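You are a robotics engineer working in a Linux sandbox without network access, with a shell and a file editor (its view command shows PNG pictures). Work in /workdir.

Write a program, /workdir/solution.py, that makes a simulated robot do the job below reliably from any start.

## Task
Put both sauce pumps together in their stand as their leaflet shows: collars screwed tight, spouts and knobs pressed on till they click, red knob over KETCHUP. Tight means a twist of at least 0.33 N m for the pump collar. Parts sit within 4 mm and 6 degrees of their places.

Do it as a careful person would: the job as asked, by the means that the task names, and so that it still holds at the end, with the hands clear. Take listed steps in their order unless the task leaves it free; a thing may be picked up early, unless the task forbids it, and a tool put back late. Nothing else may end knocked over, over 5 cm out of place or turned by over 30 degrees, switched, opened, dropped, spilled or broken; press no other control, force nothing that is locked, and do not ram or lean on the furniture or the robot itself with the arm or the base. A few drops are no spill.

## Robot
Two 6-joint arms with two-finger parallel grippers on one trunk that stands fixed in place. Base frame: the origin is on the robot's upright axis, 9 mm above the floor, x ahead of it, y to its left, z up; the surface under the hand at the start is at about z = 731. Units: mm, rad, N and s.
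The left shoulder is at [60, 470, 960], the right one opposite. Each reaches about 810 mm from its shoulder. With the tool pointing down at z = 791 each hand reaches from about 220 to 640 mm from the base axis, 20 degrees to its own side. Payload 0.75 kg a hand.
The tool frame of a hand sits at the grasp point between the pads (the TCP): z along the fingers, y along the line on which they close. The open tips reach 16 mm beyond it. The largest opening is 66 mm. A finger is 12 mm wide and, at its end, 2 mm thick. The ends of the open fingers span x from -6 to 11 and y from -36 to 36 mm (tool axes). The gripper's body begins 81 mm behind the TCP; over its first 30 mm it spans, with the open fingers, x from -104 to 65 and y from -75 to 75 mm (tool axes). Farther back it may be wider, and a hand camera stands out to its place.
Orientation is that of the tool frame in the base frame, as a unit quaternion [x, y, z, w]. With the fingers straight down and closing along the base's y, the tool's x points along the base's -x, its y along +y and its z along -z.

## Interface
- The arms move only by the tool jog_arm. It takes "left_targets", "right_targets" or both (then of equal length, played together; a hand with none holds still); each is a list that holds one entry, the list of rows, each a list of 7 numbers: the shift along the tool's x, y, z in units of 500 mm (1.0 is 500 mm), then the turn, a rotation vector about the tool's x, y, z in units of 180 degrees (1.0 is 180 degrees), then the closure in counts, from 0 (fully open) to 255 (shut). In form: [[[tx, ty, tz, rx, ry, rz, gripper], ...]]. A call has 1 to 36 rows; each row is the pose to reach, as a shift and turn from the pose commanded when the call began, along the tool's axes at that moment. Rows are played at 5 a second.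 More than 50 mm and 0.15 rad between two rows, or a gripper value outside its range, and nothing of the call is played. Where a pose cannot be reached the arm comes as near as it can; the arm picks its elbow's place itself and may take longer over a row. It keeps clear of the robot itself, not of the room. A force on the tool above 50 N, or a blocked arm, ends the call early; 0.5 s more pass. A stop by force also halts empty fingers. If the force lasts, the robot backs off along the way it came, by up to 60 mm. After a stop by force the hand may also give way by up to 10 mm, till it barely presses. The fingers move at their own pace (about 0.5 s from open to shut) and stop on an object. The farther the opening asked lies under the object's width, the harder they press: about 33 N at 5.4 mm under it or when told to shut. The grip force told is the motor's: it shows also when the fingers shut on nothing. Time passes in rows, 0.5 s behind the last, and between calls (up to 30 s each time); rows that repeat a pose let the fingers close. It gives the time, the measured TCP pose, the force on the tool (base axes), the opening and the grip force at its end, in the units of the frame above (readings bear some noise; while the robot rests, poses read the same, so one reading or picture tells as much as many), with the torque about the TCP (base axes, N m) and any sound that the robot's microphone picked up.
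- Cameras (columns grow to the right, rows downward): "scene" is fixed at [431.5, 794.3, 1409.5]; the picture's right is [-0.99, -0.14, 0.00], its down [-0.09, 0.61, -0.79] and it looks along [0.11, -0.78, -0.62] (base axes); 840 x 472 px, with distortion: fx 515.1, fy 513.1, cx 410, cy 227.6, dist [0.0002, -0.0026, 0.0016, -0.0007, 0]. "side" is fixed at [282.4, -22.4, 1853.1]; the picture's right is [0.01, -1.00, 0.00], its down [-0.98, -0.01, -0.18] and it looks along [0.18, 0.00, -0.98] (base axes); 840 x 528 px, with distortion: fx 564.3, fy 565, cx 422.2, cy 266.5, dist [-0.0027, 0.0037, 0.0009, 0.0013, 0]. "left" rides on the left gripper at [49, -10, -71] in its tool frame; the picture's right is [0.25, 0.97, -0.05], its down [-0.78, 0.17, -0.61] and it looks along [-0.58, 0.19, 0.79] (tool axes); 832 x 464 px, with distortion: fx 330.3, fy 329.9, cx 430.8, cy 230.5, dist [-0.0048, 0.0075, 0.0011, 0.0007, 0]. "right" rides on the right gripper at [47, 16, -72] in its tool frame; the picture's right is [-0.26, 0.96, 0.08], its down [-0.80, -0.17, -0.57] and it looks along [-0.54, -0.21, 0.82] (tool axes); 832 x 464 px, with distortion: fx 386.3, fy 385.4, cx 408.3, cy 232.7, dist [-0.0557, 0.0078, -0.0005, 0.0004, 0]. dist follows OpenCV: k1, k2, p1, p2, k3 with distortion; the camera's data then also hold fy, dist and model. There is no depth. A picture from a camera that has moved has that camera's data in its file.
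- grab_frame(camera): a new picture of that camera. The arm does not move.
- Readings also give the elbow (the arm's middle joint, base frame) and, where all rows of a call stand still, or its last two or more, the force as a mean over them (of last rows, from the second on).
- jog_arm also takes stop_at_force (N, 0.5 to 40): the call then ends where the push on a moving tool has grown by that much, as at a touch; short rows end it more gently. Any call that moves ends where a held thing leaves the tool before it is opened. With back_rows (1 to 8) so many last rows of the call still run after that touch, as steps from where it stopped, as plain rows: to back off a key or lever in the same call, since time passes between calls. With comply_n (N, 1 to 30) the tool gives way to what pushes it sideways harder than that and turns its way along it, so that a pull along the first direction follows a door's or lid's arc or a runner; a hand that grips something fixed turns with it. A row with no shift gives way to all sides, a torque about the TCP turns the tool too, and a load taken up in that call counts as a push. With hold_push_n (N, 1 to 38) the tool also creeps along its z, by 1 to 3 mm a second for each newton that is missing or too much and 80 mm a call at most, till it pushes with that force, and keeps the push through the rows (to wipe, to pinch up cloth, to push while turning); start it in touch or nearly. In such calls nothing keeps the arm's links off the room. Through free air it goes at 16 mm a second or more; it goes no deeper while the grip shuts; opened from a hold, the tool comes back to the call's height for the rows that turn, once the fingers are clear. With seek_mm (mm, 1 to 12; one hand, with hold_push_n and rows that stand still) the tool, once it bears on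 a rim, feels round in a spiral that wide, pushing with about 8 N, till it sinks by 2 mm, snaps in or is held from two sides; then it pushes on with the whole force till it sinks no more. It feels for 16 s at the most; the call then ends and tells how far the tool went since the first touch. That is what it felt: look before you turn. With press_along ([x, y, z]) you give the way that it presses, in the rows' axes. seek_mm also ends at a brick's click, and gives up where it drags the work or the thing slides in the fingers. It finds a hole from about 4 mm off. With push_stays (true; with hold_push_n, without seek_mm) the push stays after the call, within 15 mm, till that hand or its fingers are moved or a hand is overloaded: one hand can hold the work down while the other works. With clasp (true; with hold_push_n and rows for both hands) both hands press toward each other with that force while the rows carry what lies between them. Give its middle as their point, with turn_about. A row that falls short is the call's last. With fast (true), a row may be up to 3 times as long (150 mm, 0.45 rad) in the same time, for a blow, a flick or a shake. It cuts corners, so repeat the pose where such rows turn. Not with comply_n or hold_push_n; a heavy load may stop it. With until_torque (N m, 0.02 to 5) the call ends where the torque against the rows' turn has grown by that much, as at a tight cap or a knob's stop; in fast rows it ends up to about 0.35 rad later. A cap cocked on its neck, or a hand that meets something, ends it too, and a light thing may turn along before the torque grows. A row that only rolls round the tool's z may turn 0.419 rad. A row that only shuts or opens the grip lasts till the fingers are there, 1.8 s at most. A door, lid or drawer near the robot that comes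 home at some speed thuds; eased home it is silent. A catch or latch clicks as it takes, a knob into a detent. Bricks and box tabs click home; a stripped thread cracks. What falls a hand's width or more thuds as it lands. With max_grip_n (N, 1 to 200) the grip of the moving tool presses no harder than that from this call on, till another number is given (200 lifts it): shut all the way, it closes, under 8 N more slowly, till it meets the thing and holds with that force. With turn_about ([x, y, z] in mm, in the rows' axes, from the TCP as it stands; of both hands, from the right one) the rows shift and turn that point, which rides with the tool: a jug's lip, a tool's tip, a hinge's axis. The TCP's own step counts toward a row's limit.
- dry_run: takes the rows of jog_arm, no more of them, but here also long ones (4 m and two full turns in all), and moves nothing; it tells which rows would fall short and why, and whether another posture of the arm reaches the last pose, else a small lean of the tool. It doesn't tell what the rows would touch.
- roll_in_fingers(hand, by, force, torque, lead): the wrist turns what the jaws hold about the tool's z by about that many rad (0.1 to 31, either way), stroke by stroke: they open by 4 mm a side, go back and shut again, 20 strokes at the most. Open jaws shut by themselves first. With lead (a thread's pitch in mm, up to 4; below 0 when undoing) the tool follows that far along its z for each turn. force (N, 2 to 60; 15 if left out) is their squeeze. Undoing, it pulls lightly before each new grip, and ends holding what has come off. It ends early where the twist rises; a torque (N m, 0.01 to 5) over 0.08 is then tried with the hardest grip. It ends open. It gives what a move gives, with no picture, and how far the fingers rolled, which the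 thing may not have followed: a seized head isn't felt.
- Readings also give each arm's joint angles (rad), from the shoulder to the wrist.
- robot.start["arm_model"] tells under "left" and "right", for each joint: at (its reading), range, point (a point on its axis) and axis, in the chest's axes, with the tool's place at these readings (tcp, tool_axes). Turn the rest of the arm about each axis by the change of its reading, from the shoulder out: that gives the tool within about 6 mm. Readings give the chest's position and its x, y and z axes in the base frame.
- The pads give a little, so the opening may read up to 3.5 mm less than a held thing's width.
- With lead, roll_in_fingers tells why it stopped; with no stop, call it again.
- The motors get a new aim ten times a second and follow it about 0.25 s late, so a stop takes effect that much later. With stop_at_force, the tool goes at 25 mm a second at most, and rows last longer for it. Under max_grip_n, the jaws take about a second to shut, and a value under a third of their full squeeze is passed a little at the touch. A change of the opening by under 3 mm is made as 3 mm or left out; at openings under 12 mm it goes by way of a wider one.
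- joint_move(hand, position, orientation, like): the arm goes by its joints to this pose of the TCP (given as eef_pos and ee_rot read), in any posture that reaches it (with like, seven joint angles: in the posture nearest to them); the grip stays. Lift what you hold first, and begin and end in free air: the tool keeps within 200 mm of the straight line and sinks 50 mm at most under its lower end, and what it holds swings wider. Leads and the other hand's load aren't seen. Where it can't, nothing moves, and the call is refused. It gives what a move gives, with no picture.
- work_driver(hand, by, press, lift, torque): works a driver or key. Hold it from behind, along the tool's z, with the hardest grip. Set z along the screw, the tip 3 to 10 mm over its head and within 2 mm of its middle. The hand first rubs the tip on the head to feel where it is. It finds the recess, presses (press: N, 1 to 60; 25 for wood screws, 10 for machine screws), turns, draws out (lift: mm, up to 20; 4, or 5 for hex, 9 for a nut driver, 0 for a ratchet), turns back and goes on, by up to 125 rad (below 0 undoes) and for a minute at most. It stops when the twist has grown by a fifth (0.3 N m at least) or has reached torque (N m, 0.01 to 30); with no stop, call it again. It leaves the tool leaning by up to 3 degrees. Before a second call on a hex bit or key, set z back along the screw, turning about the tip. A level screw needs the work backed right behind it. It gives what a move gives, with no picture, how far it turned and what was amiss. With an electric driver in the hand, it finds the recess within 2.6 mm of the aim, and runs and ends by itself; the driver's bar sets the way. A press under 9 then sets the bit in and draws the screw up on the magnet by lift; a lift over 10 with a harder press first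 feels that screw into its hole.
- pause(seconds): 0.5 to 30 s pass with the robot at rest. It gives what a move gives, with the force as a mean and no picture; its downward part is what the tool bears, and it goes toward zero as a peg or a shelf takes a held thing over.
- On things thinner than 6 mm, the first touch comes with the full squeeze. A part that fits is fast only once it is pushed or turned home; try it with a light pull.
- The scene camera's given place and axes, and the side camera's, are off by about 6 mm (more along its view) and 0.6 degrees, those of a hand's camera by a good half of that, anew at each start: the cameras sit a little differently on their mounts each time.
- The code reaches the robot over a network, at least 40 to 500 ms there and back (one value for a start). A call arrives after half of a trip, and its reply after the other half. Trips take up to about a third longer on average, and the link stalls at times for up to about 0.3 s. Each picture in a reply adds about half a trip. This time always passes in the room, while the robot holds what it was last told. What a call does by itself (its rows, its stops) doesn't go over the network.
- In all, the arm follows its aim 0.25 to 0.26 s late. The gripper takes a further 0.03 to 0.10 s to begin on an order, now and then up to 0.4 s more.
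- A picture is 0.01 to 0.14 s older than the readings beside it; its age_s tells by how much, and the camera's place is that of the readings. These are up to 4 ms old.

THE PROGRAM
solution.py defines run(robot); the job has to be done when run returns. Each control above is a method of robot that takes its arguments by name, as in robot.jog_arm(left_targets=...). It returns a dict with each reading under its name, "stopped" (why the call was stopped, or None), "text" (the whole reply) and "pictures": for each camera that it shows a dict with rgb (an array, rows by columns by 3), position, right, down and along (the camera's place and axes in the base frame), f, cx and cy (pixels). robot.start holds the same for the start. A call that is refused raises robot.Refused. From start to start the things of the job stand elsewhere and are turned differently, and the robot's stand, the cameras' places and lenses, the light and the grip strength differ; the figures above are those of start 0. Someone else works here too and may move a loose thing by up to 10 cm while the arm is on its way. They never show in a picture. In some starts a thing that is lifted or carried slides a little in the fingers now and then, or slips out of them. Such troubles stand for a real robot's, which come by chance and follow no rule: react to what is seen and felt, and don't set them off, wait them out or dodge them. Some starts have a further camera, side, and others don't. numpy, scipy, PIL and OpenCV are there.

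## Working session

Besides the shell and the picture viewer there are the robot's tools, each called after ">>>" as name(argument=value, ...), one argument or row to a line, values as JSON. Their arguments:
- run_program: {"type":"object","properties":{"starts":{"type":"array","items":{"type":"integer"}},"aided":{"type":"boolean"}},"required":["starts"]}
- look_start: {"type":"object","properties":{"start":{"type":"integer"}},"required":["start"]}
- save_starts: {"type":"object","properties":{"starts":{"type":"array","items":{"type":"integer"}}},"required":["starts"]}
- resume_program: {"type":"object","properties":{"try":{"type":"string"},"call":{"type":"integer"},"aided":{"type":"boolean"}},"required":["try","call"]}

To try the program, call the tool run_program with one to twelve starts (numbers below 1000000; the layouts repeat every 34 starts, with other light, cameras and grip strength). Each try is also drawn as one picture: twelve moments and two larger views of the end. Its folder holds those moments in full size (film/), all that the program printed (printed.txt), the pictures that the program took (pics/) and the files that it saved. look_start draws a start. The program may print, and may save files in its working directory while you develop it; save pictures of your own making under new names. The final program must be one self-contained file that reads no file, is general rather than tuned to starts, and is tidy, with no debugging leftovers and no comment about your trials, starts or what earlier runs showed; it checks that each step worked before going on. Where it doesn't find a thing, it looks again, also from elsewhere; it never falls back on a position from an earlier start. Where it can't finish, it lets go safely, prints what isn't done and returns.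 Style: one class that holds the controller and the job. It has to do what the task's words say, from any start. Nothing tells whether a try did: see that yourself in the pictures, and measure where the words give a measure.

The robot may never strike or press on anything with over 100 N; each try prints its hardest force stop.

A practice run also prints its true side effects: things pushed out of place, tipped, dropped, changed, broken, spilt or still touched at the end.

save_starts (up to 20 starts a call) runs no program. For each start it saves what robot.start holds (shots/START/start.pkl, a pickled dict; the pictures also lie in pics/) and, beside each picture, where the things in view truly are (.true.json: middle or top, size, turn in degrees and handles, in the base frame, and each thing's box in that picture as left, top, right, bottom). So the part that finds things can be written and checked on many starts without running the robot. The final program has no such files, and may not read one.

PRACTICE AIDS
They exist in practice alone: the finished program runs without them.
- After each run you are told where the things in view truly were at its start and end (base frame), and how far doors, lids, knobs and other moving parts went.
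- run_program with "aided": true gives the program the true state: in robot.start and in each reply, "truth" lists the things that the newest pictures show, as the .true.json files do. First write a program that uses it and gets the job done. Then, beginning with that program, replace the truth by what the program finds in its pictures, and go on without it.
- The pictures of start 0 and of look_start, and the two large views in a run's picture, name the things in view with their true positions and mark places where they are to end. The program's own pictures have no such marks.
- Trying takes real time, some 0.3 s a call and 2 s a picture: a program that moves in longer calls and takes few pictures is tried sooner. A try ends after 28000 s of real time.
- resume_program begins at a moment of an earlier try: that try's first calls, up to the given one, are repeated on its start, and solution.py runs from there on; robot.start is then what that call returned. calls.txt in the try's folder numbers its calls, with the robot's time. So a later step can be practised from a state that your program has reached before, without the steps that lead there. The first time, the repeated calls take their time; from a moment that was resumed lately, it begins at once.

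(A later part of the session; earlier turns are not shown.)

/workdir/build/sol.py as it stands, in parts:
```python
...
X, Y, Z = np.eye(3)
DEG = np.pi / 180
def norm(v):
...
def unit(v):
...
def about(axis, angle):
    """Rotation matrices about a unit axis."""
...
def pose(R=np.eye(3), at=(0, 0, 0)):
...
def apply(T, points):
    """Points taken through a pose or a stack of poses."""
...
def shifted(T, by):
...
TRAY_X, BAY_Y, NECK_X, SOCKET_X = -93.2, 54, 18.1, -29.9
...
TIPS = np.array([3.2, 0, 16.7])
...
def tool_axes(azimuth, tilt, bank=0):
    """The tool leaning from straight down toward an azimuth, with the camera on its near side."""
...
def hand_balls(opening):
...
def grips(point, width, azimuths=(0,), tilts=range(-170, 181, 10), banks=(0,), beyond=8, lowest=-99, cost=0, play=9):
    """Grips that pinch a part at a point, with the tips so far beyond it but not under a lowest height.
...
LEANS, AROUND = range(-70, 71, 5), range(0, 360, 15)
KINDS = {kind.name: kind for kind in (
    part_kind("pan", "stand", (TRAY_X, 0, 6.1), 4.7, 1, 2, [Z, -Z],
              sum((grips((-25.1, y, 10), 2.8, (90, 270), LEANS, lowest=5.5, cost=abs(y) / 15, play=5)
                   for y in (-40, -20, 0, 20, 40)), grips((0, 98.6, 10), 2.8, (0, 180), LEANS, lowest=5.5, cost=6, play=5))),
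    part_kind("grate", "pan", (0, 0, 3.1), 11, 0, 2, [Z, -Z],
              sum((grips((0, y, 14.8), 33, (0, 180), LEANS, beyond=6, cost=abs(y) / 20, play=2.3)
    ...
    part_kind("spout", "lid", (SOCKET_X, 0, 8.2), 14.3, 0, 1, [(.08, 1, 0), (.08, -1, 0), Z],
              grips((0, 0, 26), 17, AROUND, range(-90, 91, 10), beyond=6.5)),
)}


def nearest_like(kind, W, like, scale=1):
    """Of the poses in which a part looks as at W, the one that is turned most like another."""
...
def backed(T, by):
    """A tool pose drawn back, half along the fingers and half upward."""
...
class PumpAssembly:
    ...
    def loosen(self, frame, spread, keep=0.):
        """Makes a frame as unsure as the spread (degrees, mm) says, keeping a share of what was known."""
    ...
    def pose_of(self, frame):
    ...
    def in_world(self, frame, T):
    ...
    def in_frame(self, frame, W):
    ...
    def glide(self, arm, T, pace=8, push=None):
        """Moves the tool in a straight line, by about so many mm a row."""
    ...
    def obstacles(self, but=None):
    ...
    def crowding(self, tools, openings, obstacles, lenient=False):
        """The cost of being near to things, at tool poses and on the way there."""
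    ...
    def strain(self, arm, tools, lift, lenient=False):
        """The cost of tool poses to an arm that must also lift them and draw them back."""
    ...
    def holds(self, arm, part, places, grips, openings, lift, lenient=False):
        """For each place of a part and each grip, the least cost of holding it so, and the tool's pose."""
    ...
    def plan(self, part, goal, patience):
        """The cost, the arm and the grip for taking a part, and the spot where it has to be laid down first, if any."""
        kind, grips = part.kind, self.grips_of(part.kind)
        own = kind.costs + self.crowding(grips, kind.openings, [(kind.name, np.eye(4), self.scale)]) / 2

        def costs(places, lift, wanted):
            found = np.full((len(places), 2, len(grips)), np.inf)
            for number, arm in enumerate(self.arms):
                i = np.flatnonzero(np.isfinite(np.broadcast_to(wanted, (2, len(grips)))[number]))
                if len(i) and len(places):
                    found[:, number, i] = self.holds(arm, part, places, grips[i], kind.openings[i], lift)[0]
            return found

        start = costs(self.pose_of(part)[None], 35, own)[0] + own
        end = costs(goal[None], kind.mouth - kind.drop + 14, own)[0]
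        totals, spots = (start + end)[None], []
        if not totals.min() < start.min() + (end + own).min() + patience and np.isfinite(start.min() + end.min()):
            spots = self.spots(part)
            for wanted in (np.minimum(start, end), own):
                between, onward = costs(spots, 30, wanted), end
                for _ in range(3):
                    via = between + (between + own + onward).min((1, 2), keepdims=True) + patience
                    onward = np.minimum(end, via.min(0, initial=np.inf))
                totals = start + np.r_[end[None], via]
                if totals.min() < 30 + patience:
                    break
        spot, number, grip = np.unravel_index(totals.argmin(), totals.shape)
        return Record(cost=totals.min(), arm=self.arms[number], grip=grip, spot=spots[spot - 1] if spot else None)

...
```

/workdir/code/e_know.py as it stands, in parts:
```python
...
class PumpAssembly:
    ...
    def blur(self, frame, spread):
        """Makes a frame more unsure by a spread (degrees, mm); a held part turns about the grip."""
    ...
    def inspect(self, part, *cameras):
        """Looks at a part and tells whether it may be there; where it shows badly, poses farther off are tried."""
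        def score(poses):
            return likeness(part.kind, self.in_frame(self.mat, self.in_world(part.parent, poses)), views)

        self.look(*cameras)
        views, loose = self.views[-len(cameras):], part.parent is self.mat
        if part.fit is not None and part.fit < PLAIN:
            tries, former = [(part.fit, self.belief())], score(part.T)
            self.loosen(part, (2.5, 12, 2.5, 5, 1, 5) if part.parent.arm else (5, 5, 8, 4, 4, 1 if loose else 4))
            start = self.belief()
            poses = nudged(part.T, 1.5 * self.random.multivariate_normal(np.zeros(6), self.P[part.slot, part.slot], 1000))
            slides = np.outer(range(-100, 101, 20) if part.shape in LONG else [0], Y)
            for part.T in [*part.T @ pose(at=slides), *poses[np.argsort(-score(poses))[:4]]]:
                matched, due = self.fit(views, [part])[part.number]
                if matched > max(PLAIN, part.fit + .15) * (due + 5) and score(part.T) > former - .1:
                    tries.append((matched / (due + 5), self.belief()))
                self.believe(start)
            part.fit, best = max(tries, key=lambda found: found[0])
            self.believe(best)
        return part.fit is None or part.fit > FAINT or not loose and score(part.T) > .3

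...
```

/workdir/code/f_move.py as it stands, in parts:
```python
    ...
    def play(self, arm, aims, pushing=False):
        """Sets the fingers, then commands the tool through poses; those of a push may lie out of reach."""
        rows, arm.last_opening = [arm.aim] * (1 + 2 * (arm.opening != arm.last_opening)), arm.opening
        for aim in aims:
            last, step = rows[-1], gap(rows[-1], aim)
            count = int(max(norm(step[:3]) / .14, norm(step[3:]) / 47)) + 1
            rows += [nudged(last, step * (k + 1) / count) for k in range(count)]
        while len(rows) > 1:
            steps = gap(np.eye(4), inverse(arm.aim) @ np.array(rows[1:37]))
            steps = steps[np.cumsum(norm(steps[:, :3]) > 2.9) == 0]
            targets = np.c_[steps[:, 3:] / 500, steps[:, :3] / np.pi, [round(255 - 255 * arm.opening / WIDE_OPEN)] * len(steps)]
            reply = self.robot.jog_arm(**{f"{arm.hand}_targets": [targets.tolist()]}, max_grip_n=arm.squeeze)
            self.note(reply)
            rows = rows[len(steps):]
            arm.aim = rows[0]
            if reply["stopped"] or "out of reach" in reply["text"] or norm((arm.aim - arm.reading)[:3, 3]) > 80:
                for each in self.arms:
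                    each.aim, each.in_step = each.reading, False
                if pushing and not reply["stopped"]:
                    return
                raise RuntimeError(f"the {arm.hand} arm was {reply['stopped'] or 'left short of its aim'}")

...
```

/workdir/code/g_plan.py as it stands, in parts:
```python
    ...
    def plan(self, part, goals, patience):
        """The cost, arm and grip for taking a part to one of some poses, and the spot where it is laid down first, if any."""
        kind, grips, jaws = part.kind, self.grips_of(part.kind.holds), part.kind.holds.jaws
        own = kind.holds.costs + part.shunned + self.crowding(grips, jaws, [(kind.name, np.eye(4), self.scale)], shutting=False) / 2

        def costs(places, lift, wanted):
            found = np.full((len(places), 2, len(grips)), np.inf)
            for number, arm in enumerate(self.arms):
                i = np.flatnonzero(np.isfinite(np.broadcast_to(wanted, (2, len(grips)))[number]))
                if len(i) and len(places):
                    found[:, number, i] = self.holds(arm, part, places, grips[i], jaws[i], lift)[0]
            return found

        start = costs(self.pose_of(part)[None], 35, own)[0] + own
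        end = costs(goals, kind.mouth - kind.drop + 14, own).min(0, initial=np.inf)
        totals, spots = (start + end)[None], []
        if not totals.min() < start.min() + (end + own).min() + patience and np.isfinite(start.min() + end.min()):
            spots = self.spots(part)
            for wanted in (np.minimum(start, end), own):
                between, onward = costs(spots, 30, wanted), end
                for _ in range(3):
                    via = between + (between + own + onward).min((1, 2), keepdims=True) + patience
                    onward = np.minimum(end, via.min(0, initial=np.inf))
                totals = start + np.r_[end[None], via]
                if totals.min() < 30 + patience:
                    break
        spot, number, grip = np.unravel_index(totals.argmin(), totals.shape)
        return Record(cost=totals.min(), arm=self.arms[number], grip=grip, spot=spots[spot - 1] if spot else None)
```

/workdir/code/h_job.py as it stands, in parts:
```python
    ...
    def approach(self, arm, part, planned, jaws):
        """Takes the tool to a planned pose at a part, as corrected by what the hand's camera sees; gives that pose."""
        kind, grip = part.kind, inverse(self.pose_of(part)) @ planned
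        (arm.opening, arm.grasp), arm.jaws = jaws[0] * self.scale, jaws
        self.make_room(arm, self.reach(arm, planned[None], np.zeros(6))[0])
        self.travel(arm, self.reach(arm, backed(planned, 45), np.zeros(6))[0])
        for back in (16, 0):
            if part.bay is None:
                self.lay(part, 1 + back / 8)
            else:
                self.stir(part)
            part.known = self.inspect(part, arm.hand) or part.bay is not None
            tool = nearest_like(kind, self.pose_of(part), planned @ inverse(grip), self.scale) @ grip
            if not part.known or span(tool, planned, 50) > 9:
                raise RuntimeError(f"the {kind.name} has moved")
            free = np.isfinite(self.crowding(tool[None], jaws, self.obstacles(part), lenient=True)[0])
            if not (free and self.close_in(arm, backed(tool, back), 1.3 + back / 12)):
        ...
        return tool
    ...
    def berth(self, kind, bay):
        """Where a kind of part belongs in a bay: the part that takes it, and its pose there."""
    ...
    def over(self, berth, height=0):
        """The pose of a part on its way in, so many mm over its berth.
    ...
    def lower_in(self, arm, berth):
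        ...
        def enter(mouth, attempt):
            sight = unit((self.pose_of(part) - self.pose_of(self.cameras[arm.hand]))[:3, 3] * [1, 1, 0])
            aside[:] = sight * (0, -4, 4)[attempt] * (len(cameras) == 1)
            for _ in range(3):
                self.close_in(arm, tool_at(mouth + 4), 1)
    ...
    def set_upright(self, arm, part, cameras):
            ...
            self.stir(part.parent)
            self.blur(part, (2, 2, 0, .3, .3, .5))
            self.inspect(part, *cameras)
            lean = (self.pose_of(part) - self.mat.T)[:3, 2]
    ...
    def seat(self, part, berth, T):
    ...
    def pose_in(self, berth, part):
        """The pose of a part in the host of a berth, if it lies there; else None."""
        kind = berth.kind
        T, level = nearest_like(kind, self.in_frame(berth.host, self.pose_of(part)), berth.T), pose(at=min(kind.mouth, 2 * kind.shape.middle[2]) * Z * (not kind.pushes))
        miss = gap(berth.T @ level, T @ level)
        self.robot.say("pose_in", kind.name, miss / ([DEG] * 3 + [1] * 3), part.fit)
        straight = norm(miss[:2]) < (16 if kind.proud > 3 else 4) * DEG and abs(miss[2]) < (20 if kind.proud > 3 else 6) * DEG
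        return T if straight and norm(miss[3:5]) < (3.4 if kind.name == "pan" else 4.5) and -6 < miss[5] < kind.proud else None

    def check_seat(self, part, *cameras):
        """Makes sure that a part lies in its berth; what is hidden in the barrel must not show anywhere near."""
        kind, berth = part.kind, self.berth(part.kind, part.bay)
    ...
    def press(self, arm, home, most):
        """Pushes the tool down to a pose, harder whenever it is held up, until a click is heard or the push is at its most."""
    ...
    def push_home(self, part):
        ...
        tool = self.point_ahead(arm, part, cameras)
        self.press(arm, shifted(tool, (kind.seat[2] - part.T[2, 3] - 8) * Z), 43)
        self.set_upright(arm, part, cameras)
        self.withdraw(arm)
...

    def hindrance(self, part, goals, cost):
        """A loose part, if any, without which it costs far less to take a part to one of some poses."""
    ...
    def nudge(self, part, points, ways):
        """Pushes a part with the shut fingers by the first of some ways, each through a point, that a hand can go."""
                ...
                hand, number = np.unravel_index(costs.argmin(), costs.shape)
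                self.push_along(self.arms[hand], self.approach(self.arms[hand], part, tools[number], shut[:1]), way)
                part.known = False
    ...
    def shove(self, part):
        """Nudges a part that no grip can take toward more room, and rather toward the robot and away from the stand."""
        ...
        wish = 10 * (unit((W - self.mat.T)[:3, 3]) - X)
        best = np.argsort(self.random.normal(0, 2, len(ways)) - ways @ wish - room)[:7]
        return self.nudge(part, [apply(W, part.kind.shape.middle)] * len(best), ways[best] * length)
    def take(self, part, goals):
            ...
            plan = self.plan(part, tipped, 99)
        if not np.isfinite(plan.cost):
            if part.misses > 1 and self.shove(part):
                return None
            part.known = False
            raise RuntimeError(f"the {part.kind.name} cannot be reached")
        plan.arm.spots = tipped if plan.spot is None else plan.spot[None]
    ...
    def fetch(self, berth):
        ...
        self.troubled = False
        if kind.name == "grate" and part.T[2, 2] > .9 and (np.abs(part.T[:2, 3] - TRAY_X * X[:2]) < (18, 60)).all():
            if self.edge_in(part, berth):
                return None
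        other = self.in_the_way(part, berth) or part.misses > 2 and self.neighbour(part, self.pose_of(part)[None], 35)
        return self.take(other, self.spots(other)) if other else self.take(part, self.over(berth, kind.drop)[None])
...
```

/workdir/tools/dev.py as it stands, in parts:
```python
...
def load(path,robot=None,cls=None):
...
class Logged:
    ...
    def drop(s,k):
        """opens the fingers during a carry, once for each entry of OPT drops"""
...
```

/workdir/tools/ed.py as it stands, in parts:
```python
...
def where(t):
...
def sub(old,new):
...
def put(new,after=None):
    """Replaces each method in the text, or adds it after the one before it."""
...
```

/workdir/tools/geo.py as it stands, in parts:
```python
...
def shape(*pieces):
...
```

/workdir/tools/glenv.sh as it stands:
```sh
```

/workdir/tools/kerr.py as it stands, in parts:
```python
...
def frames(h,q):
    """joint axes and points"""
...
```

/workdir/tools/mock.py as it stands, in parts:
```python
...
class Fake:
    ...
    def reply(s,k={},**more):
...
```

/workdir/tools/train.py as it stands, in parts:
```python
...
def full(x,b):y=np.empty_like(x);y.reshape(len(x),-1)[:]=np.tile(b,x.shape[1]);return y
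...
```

```bash
cd /workdir && . tools/env.sh; cat > /tmp/e1.py <<'E'
from ed import *
sub('''            if reply["stopped"] or "out of reach" in reply["text"] or norm((arm.aim - arm.reading)[:3, 3]) > 80:
''','''            falls_short = "out of reach" in reply["text"] and ": row 1 (" not in reply["text"]
            if reply["stopped"] or falls_short or norm((arm.aim - arm.reading)[:3, 3]) > 80:
''')
sub('''            self.loosen(part, (2.5, 12, 2.5, 5, 1, 5) if part.parent.arm else (5, 5, 8, 4, 4, 1 if loose else 4))
''','''            play = .5 if part.parent.shape == "barrel" else 4
            self.loosen(part, (2.5, 12, 2.5, 5, 1, 5) if part.parent.arm else (5, 5, 8, play, play, 1 if loose else 4))
''')
sub('''        """The pose of a part in the host of a berth, if it lies there; else None."""
        kind = berth.kind
        T, level = nearest_like(kind, self.in_frame(berth.host, self.pose_of(part)), berth.T), pose(at=min(kind.mouth, 2 * kind.shape.middle[2]) * Z * (not kind.pushes))
''','''        """The pose of a part in the host of a berth, if it lies there; else None.

        An upright plunger that seems to cut through the wall of the barrel can only be in its bore.
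        """
        kind = berth.kind
        T = nearest_like(kind, self.in_frame(berth.host, self.pose_of(part)), berth.T)
        if kind.name == "plunger" and T[2, 2] > .95 and 3 < norm(T[:2, 3]) < 18:
            T = pose(at=T[2, 3] * Z)
        level = pose(at=min(kind.mouth, 2 * kind.shape.middle[2]) * Z * (not kind.pushes))
''')
sub('''        self.press(arm, shifted(tool, (kind.seat[2] - part.T[2, 3] - 8) * Z), 43)
''','''        proud = part.T[2, 3] - kind.seat[2]
        self.press(arm, shifted(tool, -(proud + 8) * Z), 43)
        if kind.name == "plunger":
            part.T = shifted(part.T, max((self.pose_of(arm.tool) - tool)[2, 3], -proud) * Z)
''')
sub('''            self.blur(part, (2, 2, 0, .3, .3, .5))
''','''            self.blur(part, (2, 2, 0, .3, .3, 2))
''')
sub('''            aside[:] = sight * (0, -4, 4)[attempt] * (len(cameras) == 1)
''','''            aside[:] = sight * ((0, -4, 4)[attempt] * (len(cameras) == 1) + (kind.name == "grate"))
''')
# tighter grips after misses
sub('''        """The cost, arm and grip for taking a part to one of some poses, and the spot where it is laid down first, if any."""
''','''        """The cost, arm and grip for taking a part to one of some poses, and the spot where it is laid down first, if any.

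        After a miss, the fingers may graze what lies round the part.
        """
''')
sub('''        def costs(places, lift, wanted):
''','''        def costs(places, lift, wanted, lenient=0):
''')
sub('''self.holds(arm, part, places, grips[i], jaws[i], lift)[0]''','''self.holds(arm, part, places, grips[i], jaws[i], lift, lenient)[0]''')
sub('''        start = costs(self.pose_of(part)[None], 35, own)[0] + own
''','''        start = costs(self.pose_of(part)[None], 35, own, np.interp(part.misses, [1, 3], [0, 1]))[0] + own
''')
sub('''self.crowding(tool[None], jaws, self.obstacles(part), lenient=True)[0])''','''self.crowding(tool[None], jaws, self.obstacles(part), np.interp(part.misses, [1, 3], [1, 1.6]))[0])''')
sub('''                  grips((0, 0, 26), 17, AROUND, range(-90, 91, 10), beyond=6.5)),
''','''                  grips((0, 0, 26), 17, AROUND, range(-90, 91, 10), beyond=6.5)
                  + grips((0, 0, 26), 17, (70, 90, 110, 250, 270, 290), (-85, -60, 60, 85), beyond=2.5, cost=4, play=4)),
''')
drop('nudge');drop('push_along');drop('edge_in')
put('''    def nudge(self, part, points, ways, drag=0):
        """Pushes a part with the shut fingers by the first of some ways, each through a point, that a hand can go.

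        With a drag (N), the fingers come from above and bear down on the part instead.
        """
        azimuth, tilt, roll, rise = np.mgrid[-120:121:20, 10:51:8, -90:91:20, 0:4:3.5].reshape(4, -1)
        leans = pose(tool_axes(azimuth * DEG, tilt * DEG) @ about(Z, roll * DEG), np.outer(rise, Z)) @ pose(at=-TIPS)
        shut = np.zeros((len(leans), 2))
        for point, way in zip(points, ways * [1, 1, 0]):
            short, onto = np.full(len(leans), 150.), -Z if drag else unit(way)
            for _ in range(15):
                tools = shifted(leans, point - np.outer(short, onto))
                room = self.room(tools, hand_balls(0), [(part.shape, self.pose_of(part), self.scale)], 30).min(0)
                short -= room - 2
            way = way + 2 * onto
            costs = ([self.strain(arm, tools, 35) for arm in self.arms] + np.where(short > 0, short / 2 + rise, np.inf)
                     + self.crowding(tools, shut, self.obstacles(), lenient=True)
                     + self.crowding(shifted(tools, way), shut, self.obstacles(part)))
            if np.isfinite(costs.min()):
                hand, number = np.unravel_index(costs.argmin(), costs.shape)
                tool = self.approach(self.arms[hand], part, tools[number], shut[:1])
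                self.push_along(self.arms[hand], shifted(tool, -.4 * drag * Z), way, -drag * Z)
                part.known = False
                return True
        return False

    def push_along(self, arm, tool, way, push):
        """Moves the tool on against a light load, but not against a jam, and then draws it back."""
        lag = np.zeros(3)
        for share in np.linspace(0, 1, int(norm(way) / 15) + 2).repeat(2)[2 - push.any():]:
            if norm(lag) < 10:
                lag = self.glide(arm, shifted(tool, share * way + lag), 3, push)[3:] * [1, 1, not push.any()]
        self.glide(arm, backed(shifted(self.pose_of(arm.tool), -3 * unit(way)), 42))

    def edge_in(self, part):
        """Nudges a grate that lies on the rim of its pan toward its place, first by its sides and then by its ends.

        If it is hooked over the front wall, or if that has not helped, it is dragged forward to where a hand can take it.
        """
        home = self.in_world(self.seated["pan", 0], pose(at=part.kind.seat))
        W = nearest_like(part.kind, self.pose_of(part), home)
        faces, aside = np.array([X, X, -X, -X, Y, -Y]), np.outer([45, -45, 45, -45, 0, 0], Y)
        points, outward = (faces * (21.5, 94.5, 0) + aside + 11 * Z) * self.scale, faces @ W[:3, :3].T
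        out = (apply(W - home, (points + aside) * [1, 1, 0]) * outward * [1, 1, 0]).sum(1)
        urge = np.r_[out[:4] + 99 * (out[:4] > 2.5), out[4:] * (out[:4].max() < 6)]
        worst = [k for k in np.argsort(-urge) if urge[k] > 1.5]
        if out[2:4].min() < 4 and part.misses < 5 and self.nudge(part, apply(W, points[worst]), -outward[worst] * out[worst, None]):
            return True
        return self.nudge(part, apply(W, 8 * Z)[None], (out[2:4].mean() - 20) * home[None, :3, 0], 6)
''',after='hindrance')
sub('''        if kind.name == "grate" and part.T[2, 2] > .9 and (np.abs(part.T[:2, 3] - TRAY_X * X[:2]) < (18, 60)).all():
            if self.edge_in(part, berth):
                return None
''','')
sub('''        if not np.isfinite(plan.cost):
            if part.misses > 1 and self.shove(part):
                return None
            part.known = False
''','''        on_pan = part.shape == "grate" and part.T[2, 2] > .9 and (np.abs(part.T[:2, 3] - TRAY_X * X[:2]) < (18, 90)).all()
        if plan.cost > 40 and on_pan and ("pan", 0) in self.seated and self.edge_in(part):
            return None
        if (part.misses % 5 == 0 or part.misses > 1 and not np.isfinite(plan.cost)) and self.shove(part):
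            return None
        if not np.isfinite(plan.cost):
            part.known = False
''')
sub('''self.random.normal(0, 2, len(ways))''','''self.random.normal(0, min(10 * part.misses - 18, 40), len(ways))''')
E
python /tmp/e1.py && python tools/build.py; sed -n '/def take(/,/def fetch/p' code/h_job.py; sed -n '/def sink(height)/,/self.stir(berth.host)/p' code/h_job.py; cat > /tmp/t4.py <<'E'
from dev import *
from sol import *
c=load('runs/037_start297/state_0833_seek.pkl')
p=c.frames[32];p.known=True;k=p.kind;b=c.berth(k,-1);print(k is KINDS['spout'],len(k.holds.tips))
for p.misses in (1,2,3):
    t=time.time();pl=c.plan(p,c.over(b,k.drop)[None],6);print(p.misses,round(pl.cost,1),pl.arm.hand,pl.grip,pl.spot is None,round(time.time()-t,1))
E
python /tmp/t4.py; sed -n 82,127p tools/dev.py | cut -c1-260
```

```text
2295 lines 686466 bytes
    def take(self, part, goals):
        """Picks a part up with the grip that suits its way to one of some poses, or else what hinders that."""
        part.picks, part.misses = part.picks + 1, part.misses + 1
        plan, tipped = self.plan(part, goals, 2 + 2 * part.picks), None
        other = plan.cost > 30 and self.hindrance(part, goals, plan.cost)
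        if other:
            return self.take(other, self.spots(other))
        if not np.isfinite(plan.cost) and part.T[2, 2] < .6:
            tipped = self.spots(part, tipped=True)
            plan = self.plan(part, tipped, 99)
        on_pan = part.shape == "grate" and part.T[2, 2] > .9 and (np.abs(part.T[:2, 3] - TRAY_X * X[:2]) < (18, 90)).all()
        if plan.cost > 40 and on_pan and ("pan", 0) in self.seated and self.edge_in(part):
            return None
        if (part.misses % 5 == 0 or part.misses > 1 and not np.isfinite(plan.cost)) and self.shove(part):
            return None
        if not np.isfinite(plan.cost):
            part.known = False
            raise RuntimeError(f"the {part.kind.name} cannot be reached")
        plan.arm.spots = tipped if plan.spot is None else plan.spot[None]
        widths = part.kind.holds.jaws[:, 1]
        part.shunned += (part.misses > 1) * 3 * ((widths == widths[plan.grip]) + self.random.random(len(widths)))
        self.pick(plan.arm, part, plan.grip)
        part.misses, part.missed, part.shunned = 0, [], 0

    def fetch(self, berth):
        def sink(height):
            for wiggles in range(3):
                if wiggles:
                    self.wiggle(arm, tool_at(height + max(-miss(height)[2] - 5, 0)))
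                if self.close_in(arm, tool_at(height), 2, 7):
                    break
            if norm(miss(height)[:2]) > 5:
                raise RuntimeError(f"the {kind.name} is pushed aside")

        place, postures = self.carry(arm, self.over(berth, kind.drop)[None], kind.mouth - kind.drop + 14)
        planned, aside = place @ inverse(part.T), np.zeros(3)
        cameras = self.onlookers(arm, self.over(berth, kind.mouth)[:3, 3], postures, 30 if berth.bay else 55)
        self.stir(berth.host)
True 1224
1 24.1 right 923 False 0.6
2 16.6 right 919 True 0.6
3 16.6 right 919 True 0.6
    def persist(c,times,step,*a):return True if step==c.survey and c.surveyed else super().persist(times,step,*a)
    def onlookers(c,arm,*a):
        r=super().onlookers(arm,*a);m=[x for x in OPT.get('miss',[]) if arm.held and x[0]==arm.held.shape]
        if m:
            OPT['miss'].remove(m[0]);W=c.pose_of(arm.held);x=m[0][1:];c.check_held(arm,*r);c.close_in(arm,nudged(W,np.r_[0,0,x[3]*DEG,c.mat.T[:3,:3]@x[:3]])@inverse(arm.held.T))
            c.open_to(arm,arm.width+12);c.robot.pause(seconds=.5);c.open_to(arm,0);c.robot.mark=c.robot.n;raise RuntimeError('TEST MISS')
        return r
    def take_in(c,pictures,*a,**k):
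        t=time.process_time();r=super().take_in(pictures,*a,**k);R=c.robot
        frames=[(f.shape,c.pose_of(f),c.size(f),getattr(f,'fit',None),f.number,bool(f.parent and f.parent.arm)) for f in c.frames if f.shape and f.known]
        for name,v in zip(pictures,c.views[-len(pictures):]):
            pickle.dump(dict(n=R.pic.get(name,0),name=name,pic={k:x for k,x in pictures[name].items() if k!='rgb'},labels=cv2.imencode('.png',v.labels)[1],C=c.pose_of(v.camera),frames=frames,truth=R.truth,
                             offsets=c.offsets,tools={a.hand:(c.pose_of(a.tool),float(a.width),c.angles(a)) for a in c.arms}),R.looks)
        R.looks.flush();R.fits={p.number:p.fit for p in c.parts};R.say('look',*pictures,f'stand {r:.2f}',' '.join(f'{p.kind.name[:3]}{p.number}:{p.fit:.2f}' for p in c.parts if p.fit is not None and (p.fit<.6 or p.parent.arm or p is getattr(c,'focus',None))),f
                              *[f'held {pdesc(c.pose_of(a.held))}' for a in c.arms if a.held]);return r
def traced(name):
    f=getattr(PumpAssembly,name)
    def g(c,*a,**k):
        R=c.robot
        if name in OPT.get('keep',['put_in','insert','screw','seek','set_down','pick','push_home','recover']):
            vs=c.views;c.views=[Record(**{**vars(v),'rgb':None}) for v in vs] if c.seated else vs;save(c,f'state_{R.n:04}_{name}.pkl');c.views=vs
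        if name=='approach':c.focus=a[1]
        if name in('put_in','screw','push_home'):
            R.mark=R.n;R.say('real',round((time.time()-R.began)/60,1))
            if name=='put_in' and a[0].name==OPT.get('until'):raise SystemExit('dev end')
        leaf=name in('glide','open_to','travel','hop','find','plan','choose','redness','inspect')
        if not leaf and name!='close_in':R.say(name,*map(short,a),*[f'{x}={short(y)}' for x,y in k.items()])
        R.depth+=1;t=time.process_time()
        try:r=f(c,*a,**k)
        except Exception as e:R.say('xx',name,repr(e)[:200]);raise
        finally:R.depth-=1
        t=time.process_time()-t;t=f'({t:.1f}s)' if t>.3 else ''
        if name=='glide':e=gap(a[1],c.pose_of(a[0].tool));R.say(name,a[0].hand,desc(a[1]),'err',e[3:],np.degrees(e[:3]),'F',a[0].force,'Mz',a[0].moment[2],'w',a[0].width,*map(short,k.values()))
        elif name=='open_to':R.say(name,a[0].hand,short(float(a[1])),'->',a[0].width)
        elif name in('travel','hop'):R.say(name,a[0].hand,desc(c.pose_of(a[0].tool)),'err',gap(links(a[0].shoulder,a[1])[3],c.base_of(a[0].tool))[3:] if a[1:] else '',t)
        elif name=='find':R.say(name,short(a[0]),f'{a[0].fit:.2f}',pdesc(c.pose_of(a[0])),t)
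        elif name=='inspect':
            if a[0].fit is not None and a[0].fit!=R.fits.get(a[0].number):R.say('refit',short(a[0]),f'{a[0].fit:.2f}',pdesc(c.pose_of(a[0])),t)
        elif leaf:R.say(name,*map(short,a),'->',short(r),t)
        elif r is not None and name not in('carry',) and not(name in('close_in','watch') and r):R.say(' ->',short(r))
        return r
    return g
OPT=json.load(open('/workdir/dev.json')) if os.path.exists('/workdir/dev.json') else {}
if '_start' in os.getcwd():OPT.update(OPT.get('per',{}).get(os.getcwd().split('_start')[1].split('_')[0],{}))
for n,f in vars(PumpAssembly).items():
    if callable(f) and n not in QUIET and n not in OPT.get('quiet',[]) and not n.startswith('_') and not isinstance(f,staticmethod):setattr(Dev,n,traced(n))
```

```bash
cd /workdir && . tools/env.sh; echo '{"minutes":8,"patience":220,"until":"jar","states":["037_start262/state_0097_seek.pkl"]}' > dev.json; sed -n 95,99p runs/037_start262/calls.txt
```

```text
95 186.7 s jog_arm
96 189.0 s jog_arm
97 191.2 s jog_arm
98 191.4 s grab_frame
99 191.7 s grab_frame
```

>>> resume_program(
  try="037_start262",
  call=97,
  aided=true,
)

```text
start 262: the program ran to its end; ended at 592 s after 187 calls; force stops 0; side effects: sp drip is still touched; sp grate is still touched; picture: runs/038_start262/film.png
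truly, at the start (base frame, mm): drip pan middle [397.0, 225.0, 763.0], turned 96.0 degrees; drip grate middle [415.0, -262.0, 764.0], turned -95.0 degrees; pump barrel middle [526.0, 156.0, 802.0], turned -121.0 degrees; valve ball middle [389.0, 46.0, 764.0], turned 23.0 degrees; pump spring middle [427.0, 350.0, 780.0], turned 156.0 degrees; pump plunger middle [509.0, 197.0, 792.0], turned 86.0 degrees; sauce jar middle [613.0, 181.0, 801.0], turned -19.0 degrees; pump lid middle [605.0, 341.0, 768.0], turned -86.0 degrees; pump barrel middle [556.0, -180.0, 802.0], turned 9.0 degrees; valve ball middle [551.0, -287.0, 764.0], turned 5.0 degrees; pump spring middle [475.0, -381.0, 780.0], turned -90.0 degrees; pump plunger middle [432.0, -368.0, 792.0], turned 120.0 degrees; sauce jar middle [658.0, -208.0, 801.0], turned 17.0 degrees; pump lid middle [668.0, -344.0, 768.0], turned 160.0 degrees; pump collar middle [474.0, 149.0, 769.0], turned 35.0 degrees; pump spout middle [484.0, 333.0, 763.0], turned -105.0 degrees
truly, at the end (base frame, mm): drip pan middle [479.0, -19.0, 785.0], turned 95.0 degrees; drip grate middle [476.0, 22.0, 799.0], turned -87.0 degrees; pump barrel middle [526.0, 156.0, 802.0], turned -121.0 degrees; valve ball middle [389.0, 46.0, 764.0], turned 23.0 degrees; pump spring middle [427.0, 350.0, 780.0], turned 156.0 degrees; pump plunger middle [509.0, 197.0, 792.0], turned 86.0 degrees; sauce jar middle [613.0, 181.0, 801.0], turned -19.0 degrees; pump lid middle [605.0, 341.0, 768.0], turned -86.0 degrees; pump barrel middle [556.0, -180.0, 802.0], turned 9.0 degrees; valve ball middle [551.0, -287.0, 764.0], turned 5.0 degrees; pump spring middle [475.0, -381.0, 780.0], turned -90.0 degrees; pump plunger middle [432.0, -368.0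, 792.0], turned 120.0 degrees; sauce jar middle [658.0, -208.0, 801.0], turned 17.0 degrees; pump lid middle [668.0, -344.0, 768.0], turned 160.0 degrees; pump collar middle [324.0, 161.0, 760.0], turned -44.0 degrees; pump spout middle [484.0, 333.0, 763.0], turned -105.0 degrees
Trouble: the grate has moved
Trouble: the way to the collar is blocked
Trouble: the grate has moved
Trouble: the grate has moved
Trouble: the grate has moved
Trouble: the grate has moved
Trouble: the grate has moved
Trouble: the grate is not in the grip
dev limit
calls 284 time 592 cpu 100 seated 1
```

```bash
cd /workdir && . tools/env.sh; ts_ 038_262 97 290 140 | grep -v "look scene\|hop\|park\|rise\|xx [pne]\|recover\|hindr" | head -130
```

```text
97 real 0.0
97 put_in grate 0
97 seek grate#24
101 look L stand 0.78 pan23:0.55
101 find grate#24 0.69 [460.3 17.4 769.4] tilt 3.8 yaw 4.1
103 look R stand 0.78 gra24:0.82 lid28:0.20 spo32:0.50 plu33:0.55 col35:0.52
103 find grate#24 0.63 [458.7 18.2 772.3] tilt 4.2 yaw 4.6
103 pose_in grate [3.3 -3.3 0. -6.6 41.7 5.2] 0.6269430051813472
103 plan grate#24 arr(1, 4, 4) 6 -> {cost=inf arm=left grip=0 spot=None} 
103 plan grate#24 arr(1, 4, 4) 6 -> {cost=inf arm=left grip=0 spot=None} 
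103 plan grate#24 arr(1, 4, 4) 6 -> {cost=inf arm=left grip=0 spot=None} 
103 plan grate#24 arr(1, 4, 4) 6 -> {cost=inf arm=left grip=0 spot=None} 
103 plan grate#24 arr(1, 4, 4) 6 -> {cost=inf arm=left grip=0 spot=None} 
103 plan grate#24 arr(1, 4, 4) 6 -> {cost=inf arm=left grip=0 spot=None} 
103 edge_in grate#24
103 nudge grate#24 [[458.5 17.7 780.3]] [[-14.2 -1.2 0.3]] 6
106 look L stand 0.66 pan23:0.39 gra24:0.74
107 glide L [459.2 23.6 823.2] t10 a-64 err [0.1 -1. 1.3] F [-4.1 4.3 2. ] w 0.0
108 look L stand 0.61 sta1:0.59 pan23:0.57 gra24:0.63
109 glide L [459.9 20.6 807.4] t10 a-59 err [-0.2 0.9 -0.1] F [-8. 9.6 1.4] w 0.0
109 push_along L [459.9 20.6 805. ] t10 a-59 [-14.2 -1.2 -2. ] [-0. -0. -6.]
110 glide L [459.9 20.6 805. ] t10 a-59 err [-0.8 1.1 -0.9] F [2.1 -3.5 11.1] w 0.0
111 glide L [446.5 18.3 803. ] t10 a-59 err [6.5 4.8 1.1] F [9. -7.5 3.5] w 0.0
112 glide L [439.2 14.7 803. ] t10 a-59 err [6.5 6.1 0.4] F [5.8 -5.1 2.2] w 0.0
113 glide L [446.1 27.3 845.2] t10 a-56 err [0.5 0.9 -2.3] F [0.4 -1.4 -3.3] w 0.0
113 seek grate#24
117 look L stand 0.79 pan23:0.59
117 find grate#24 0.68 [460.8 17.2 768.1] tilt 8.0 yaw 3.9
119 look R stand 0.68 gra24:0.52 spo32:0.48 plu33:0.53 col35:0.33
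119 find grate#24 0.64 [459.6 17.5 769.8] tilt 6.6 yaw -175.9
119 pose_in grate [1.9 -7.4 -0.6 -6.4 41.1 2.5] 0.6376811594202898
119 plan grate#24 arr(1, 4, 4) 8 -> {cost=inf arm=left grip=0 spot=None} 
119 plan grate#24 arr(1, 4, 4) 6 -> {cost=inf arm=left grip=0 spot=None} 
119 plan grate#24 arr(1, 4, 4) 6 -> {cost=inf arm=left grip=0 spot=None} 
119 plan grate#24 arr(1, 4, 4) 6 -> {cost=inf arm=left grip=0 spot=None} 
119 plan grate#24 arr(1, 4, 4) 6 -> {cost=inf arm=left grip=0 spot=None} 
119 plan grate#24 arr(1, 4, 4) 6 -> {cost=inf arm=left grip=0 spot=None} 
119 edge_in grate#24
119 nudge grate#24 [[458.8 17.2 777.7]] [[-14.8 -1.2 0.3]] 6
122 look L stand 0.75 pan23:0.48 gra24:0.32
123 glide L [447.8 13.7 818.8] t19 a1 err [-0.2 0.3 -0.2] F [-7.3 9. 1.4] w 0.0
124 look L stand 0.72 pan23:0.39 gra24:0.25
125 glide L [452.9 13.8 803.6] t19 a1 err [-0. 0.5 0.4] F [-6.3 8.1 1.5] w 0.0
125 push_along L [452.9 13.8 801.2] t19 a1 [-14.8 -1.2 -2. ] [-0. -0. -6.]
126 glide L [452.9 13.8 801.2] t19 a1 err [0.1 0.4 2.1] F [-4.2 5.6 10.3] w 0.0
127 glide L [438. 12.1 799.2] t19 a1 err [7.2 4. 3.2] F [8.2 -7.2 3.1] w 0.0
128 glide L [430.9 8.5 799.2] t19 a1 err [11.4 7.1 2.3] F [2.8 -0.6 8.5] w 0.0
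129 glide L [431.4 15.6 841.6] t19 a1 err [0.8 1.1 -1.4] F [6.2 -9.5 -3. ] w 0.0
129 seek grate#24
133 look L stand 0.79 pan23:0.59
133 find grate#24 0.69 [460.2 17.4 768.6] tilt 6.4 yaw 4.0
135 look R stand 0.76 gra24:0.57 lid28:0.18 spo32:0.40 col35:0.42
135 find grate#24 0.62 [458.9 17.9 771.5] tilt 6.2 yaw 4.4
135 pose_in grate [2.8 -6.4 -0.3 -6.8 41.3 4. ] 0.616504854368932
135 plan grate#24 arr(1, 4, 4) 10 -> {cost=inf arm=left grip=0 spot=None} 
135 plan grate#24 arr(1, 4, 4) 6 -> {cost=inf arm=left grip=0 spot=None} 
135 plan grate#24 arr(1, 4, 4) 6 -> {cost=inf arm=left grip=0 spot=None} 
135 plan grate#24 arr(1, 4, 4) 6 -> {cost=inf arm=left grip=0 spot=None} 
135 plan grate#24 arr(1, 4, 4) 6 -> {cost=inf arm=left grip=0 spot=None} 
135 plan grate#24 arr(1, 4, 4) 6 -> {cost=inf arm=left grip=0 spot=None} 
135 edge_in grate#24
135 nudge grate#24 [[458.2 17.4 779.4]] [[-14.4 -1.2 0.3]] 6
138 look L stand 0.69 pan23:0.50 gra24:0.29
138 refit grate#24 0.62 [458.4 32.8 772.2] tilt 23.3 yaw 10.0
138 xx approach RuntimeError('the grate has moved')
139 open_to L 4.00 -> 4.0
140 glide L [440.2 14.3 892.3] t10 a1 err [0.3 0.9 -0.9] F [0.9 -0.5 -3.9] w 4.0
140 pose_in grate [19.8 -12.7 5.4 -7. 53.6 3.9] 0.6222222222222222
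140 seek lid#28
142 find grate#24 0.48 [457.7 18.1 773.3] tilt 7.8 yaw -175.6
144 look L stand 0.74
144 find lid#28 0.86 [602.6 338.4 756. ] tilt 0.0 yaw 3.9
146 look L stand 0.78 spo32:0.52
146 find lid#28 0.90 [603.2 338.4 756.2] tilt 0.0 yaw 3.9
146 plan collar#35 arr(39, 4, 4) 4 -> {cost=5.89 arm=left grip=34 spot=None}
146 pick L collar#35 34
148 look L stand 0.67 sta1:0.59 gra24:0.00 jar26:0.26 col35:0.81
149 glide L [473. 148.4 795.4] t0 a-132 err [0. 0.5 -0.4] F [1. -0.8 2.3] w 66.0
150 look L stand 0.69 gra24:0.05 col35:0.85
151 glide L [472.8 148.4 779.5] t0 a-142 err [0.4 1. 5.7] F [-11.1 10.7 8.1] w 64.8
152 glide L [472.8 148.4 779.5] t0 a-142 err [0.9 0.8 5.6] F [-8.2 8.4 11. ] w 64.6
153 glide L [472.8 148.4 779.5] t0 a-142 err [0.7 1. 5.7] F [-8.9 8.5 10.6] w 65.0
154 glide L [472.8 148.4 779.5] t0 a-142 err [0.8 1. 5.7] F [-7.7 6.3 9. ] w 65.0
154 xx approach RuntimeError('the way to the collar is blocked')
155 glide L [473.6 149.3 825.2] t0 a-32 err [-0.1 0.3 -1.6] F [-0.1 0.4 -4.1] w 66.0
155 pose_in grate [19.8 -12.7 5.5 -7. 53.7 4. ] 0
155 plan collar#35 arr(39, 4, 4) 6 -> {cost=7.36 arm=left grip=34 spot=None}
155 pick L collar#35 34
157 look L stand 0.63 sta1:0.51 gra24:0.00 jar26:0.56 lid28:0.53 col35:0.77
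157 find grate#24 0.35 [439.8 83.1 756.6] tilt 4.9 yaw 94.2
158 glide L [473. 147.8 795.7] t0 a-128 err [-0.5 0.9 0.5] F [1.3 -0.5 2.8] w 66.0
159 look L stand 0.64 gra24:0.12 col35:0.84
160 glide L [473. 148. 779.5] t0 a-145 err [0.4 -0.5 0.1] F [-6.3 5.1 2.3] w 66.0
161 open_to L 0.00 -> 45.1
162 glide L [473. 148. 814.5] t0 a-145 err [-0.5 -0.1 -0.7] F [0.1 -1.8 -4.7] w 45.0
163 look L stand 0.64 gra24:0.39 lid28:0.40 bar30:0.52 col35:0.90 held [468.6 146.8 790.8] tilt 0.7 yaw 23.6
163 set_down L arr(39, 4, 4)
165 look L stand 0.76 col35:0.94 held [319.4 159.3 772.9] tilt 0.2 yaw -55.4
166 glide L [321.6 157.3 770. ] t1 a-49 err [0.4 -0.7 0.5] F [0.8 -1. 1.4] w 45.0
167 open_to L 63.44 -> 63.0
168 glide L [321.3 156.9 812. ] t1 a-60 err [-0.4 0.3 0.8] F [0. -1. -4.1] w 63.0
169 look L stand 0.74 pan23:0.20 gra24:0.10 col35:0.81
169 find grate#24 0.39 [473.1 0.2 758.3] tilt 3.5 yaw 179.6
169 pose_in grate [20.4 -12.3 5.5 -6.9 50. 3.6] 0
169 plan grate#24 arr(1, 4, 4) 12 -> {cost=9.36 arm=left grip=18 spot=None} 
169 pick L grate#24 18
171 look L stand 0.61 pan23:0.38 gra24:0.34
171 xx approach RuntimeError('the grate has moved')
171 pose_in grate [21.2 -13.4 1.5 -10.7 47.8 22.5] 0.33519553072625696
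171 plan grate#24 arr(1, 4, 4) 14 -> {cost=8.74 arm=right grip=266 spot=None} 
171 shove grate#24
171 nudge grate#24 ([454.5 24. 797.5],[454.5 24. 797.5],[454.5 24. 797.5],[454.5 24. 797.5],[454.5 24. 797.5],[454.5 24. 797.5]) arr(7, 3)
173 look L stand 0.45 sta1:0.46 pan23:0.10 gra24:0.13 jar25:0.32 bar29:0.42 spo31:0.54
173 refit grate#24 0.00 [455.9 27.1 792. ] tilt 24.7 yaw 5.9
173 xx approach RuntimeError('the grate has moved')
173 xx shove RuntimeError('the grate has moved')
174 open_to L 4.00 -> 4.0
175 glide L [450.9 179.9 868.1] t50 a-79 err [0.9 -0.7 1.2] F [6. -3.3 -3.8] w 4.0
175 seek grate#24
179 look L stand 0.76 pan23:0.53 lid28:0.42
179 find grate#24 0.71 [462.9 16.5 765.2] tilt 10.0 yaw 3.3
181 look R stand 0.75 pan23:0.43 gra24:0.70 lid28:0.31 spo32:0.54
181 find grate#24 0.64 [458.4 18.3 772.1] tilt 6.2 yaw -175.3
181 pose_in grate [3.4 -6.1 0. -7.3 41.6 4.7] 0.6358974358974359
181 plan grate#24 arr(1, 4, 4) 16 -> {cost=inf arm=left grip=0 spot=None} 
181 plan grate#24 arr(1, 4, 4) 6 -> {cost=inf arm=left grip=0 spot=None} 
181 plan grate#24 arr(1, 4, 4) 6 -> {cost=inf arm=left grip=0 spot=None} 
181 plan grate#24 arr(1, 4, 4) 6 -> {cost=inf arm=left grip=0 spot=None} 
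181 plan grate#24 arr(1, 4, 4) 6 -> {cost=inf arm=left grip=0 spot=None} 
181 edge_in grate#24
```

```bash
cd /workdir && . tools/env.sh; python tools/truth.py 038_262 "drip grate" 100 135 2>&1 | cut -c1-500; python tools/view.py 038_262 101,103,122,138 zoom=462,10,772 mode=ro r=125 px=400 cols=4
```

```text
110  461 20 780 y-85 t6 | 128  460 20 780 y-85 t10 | 
```

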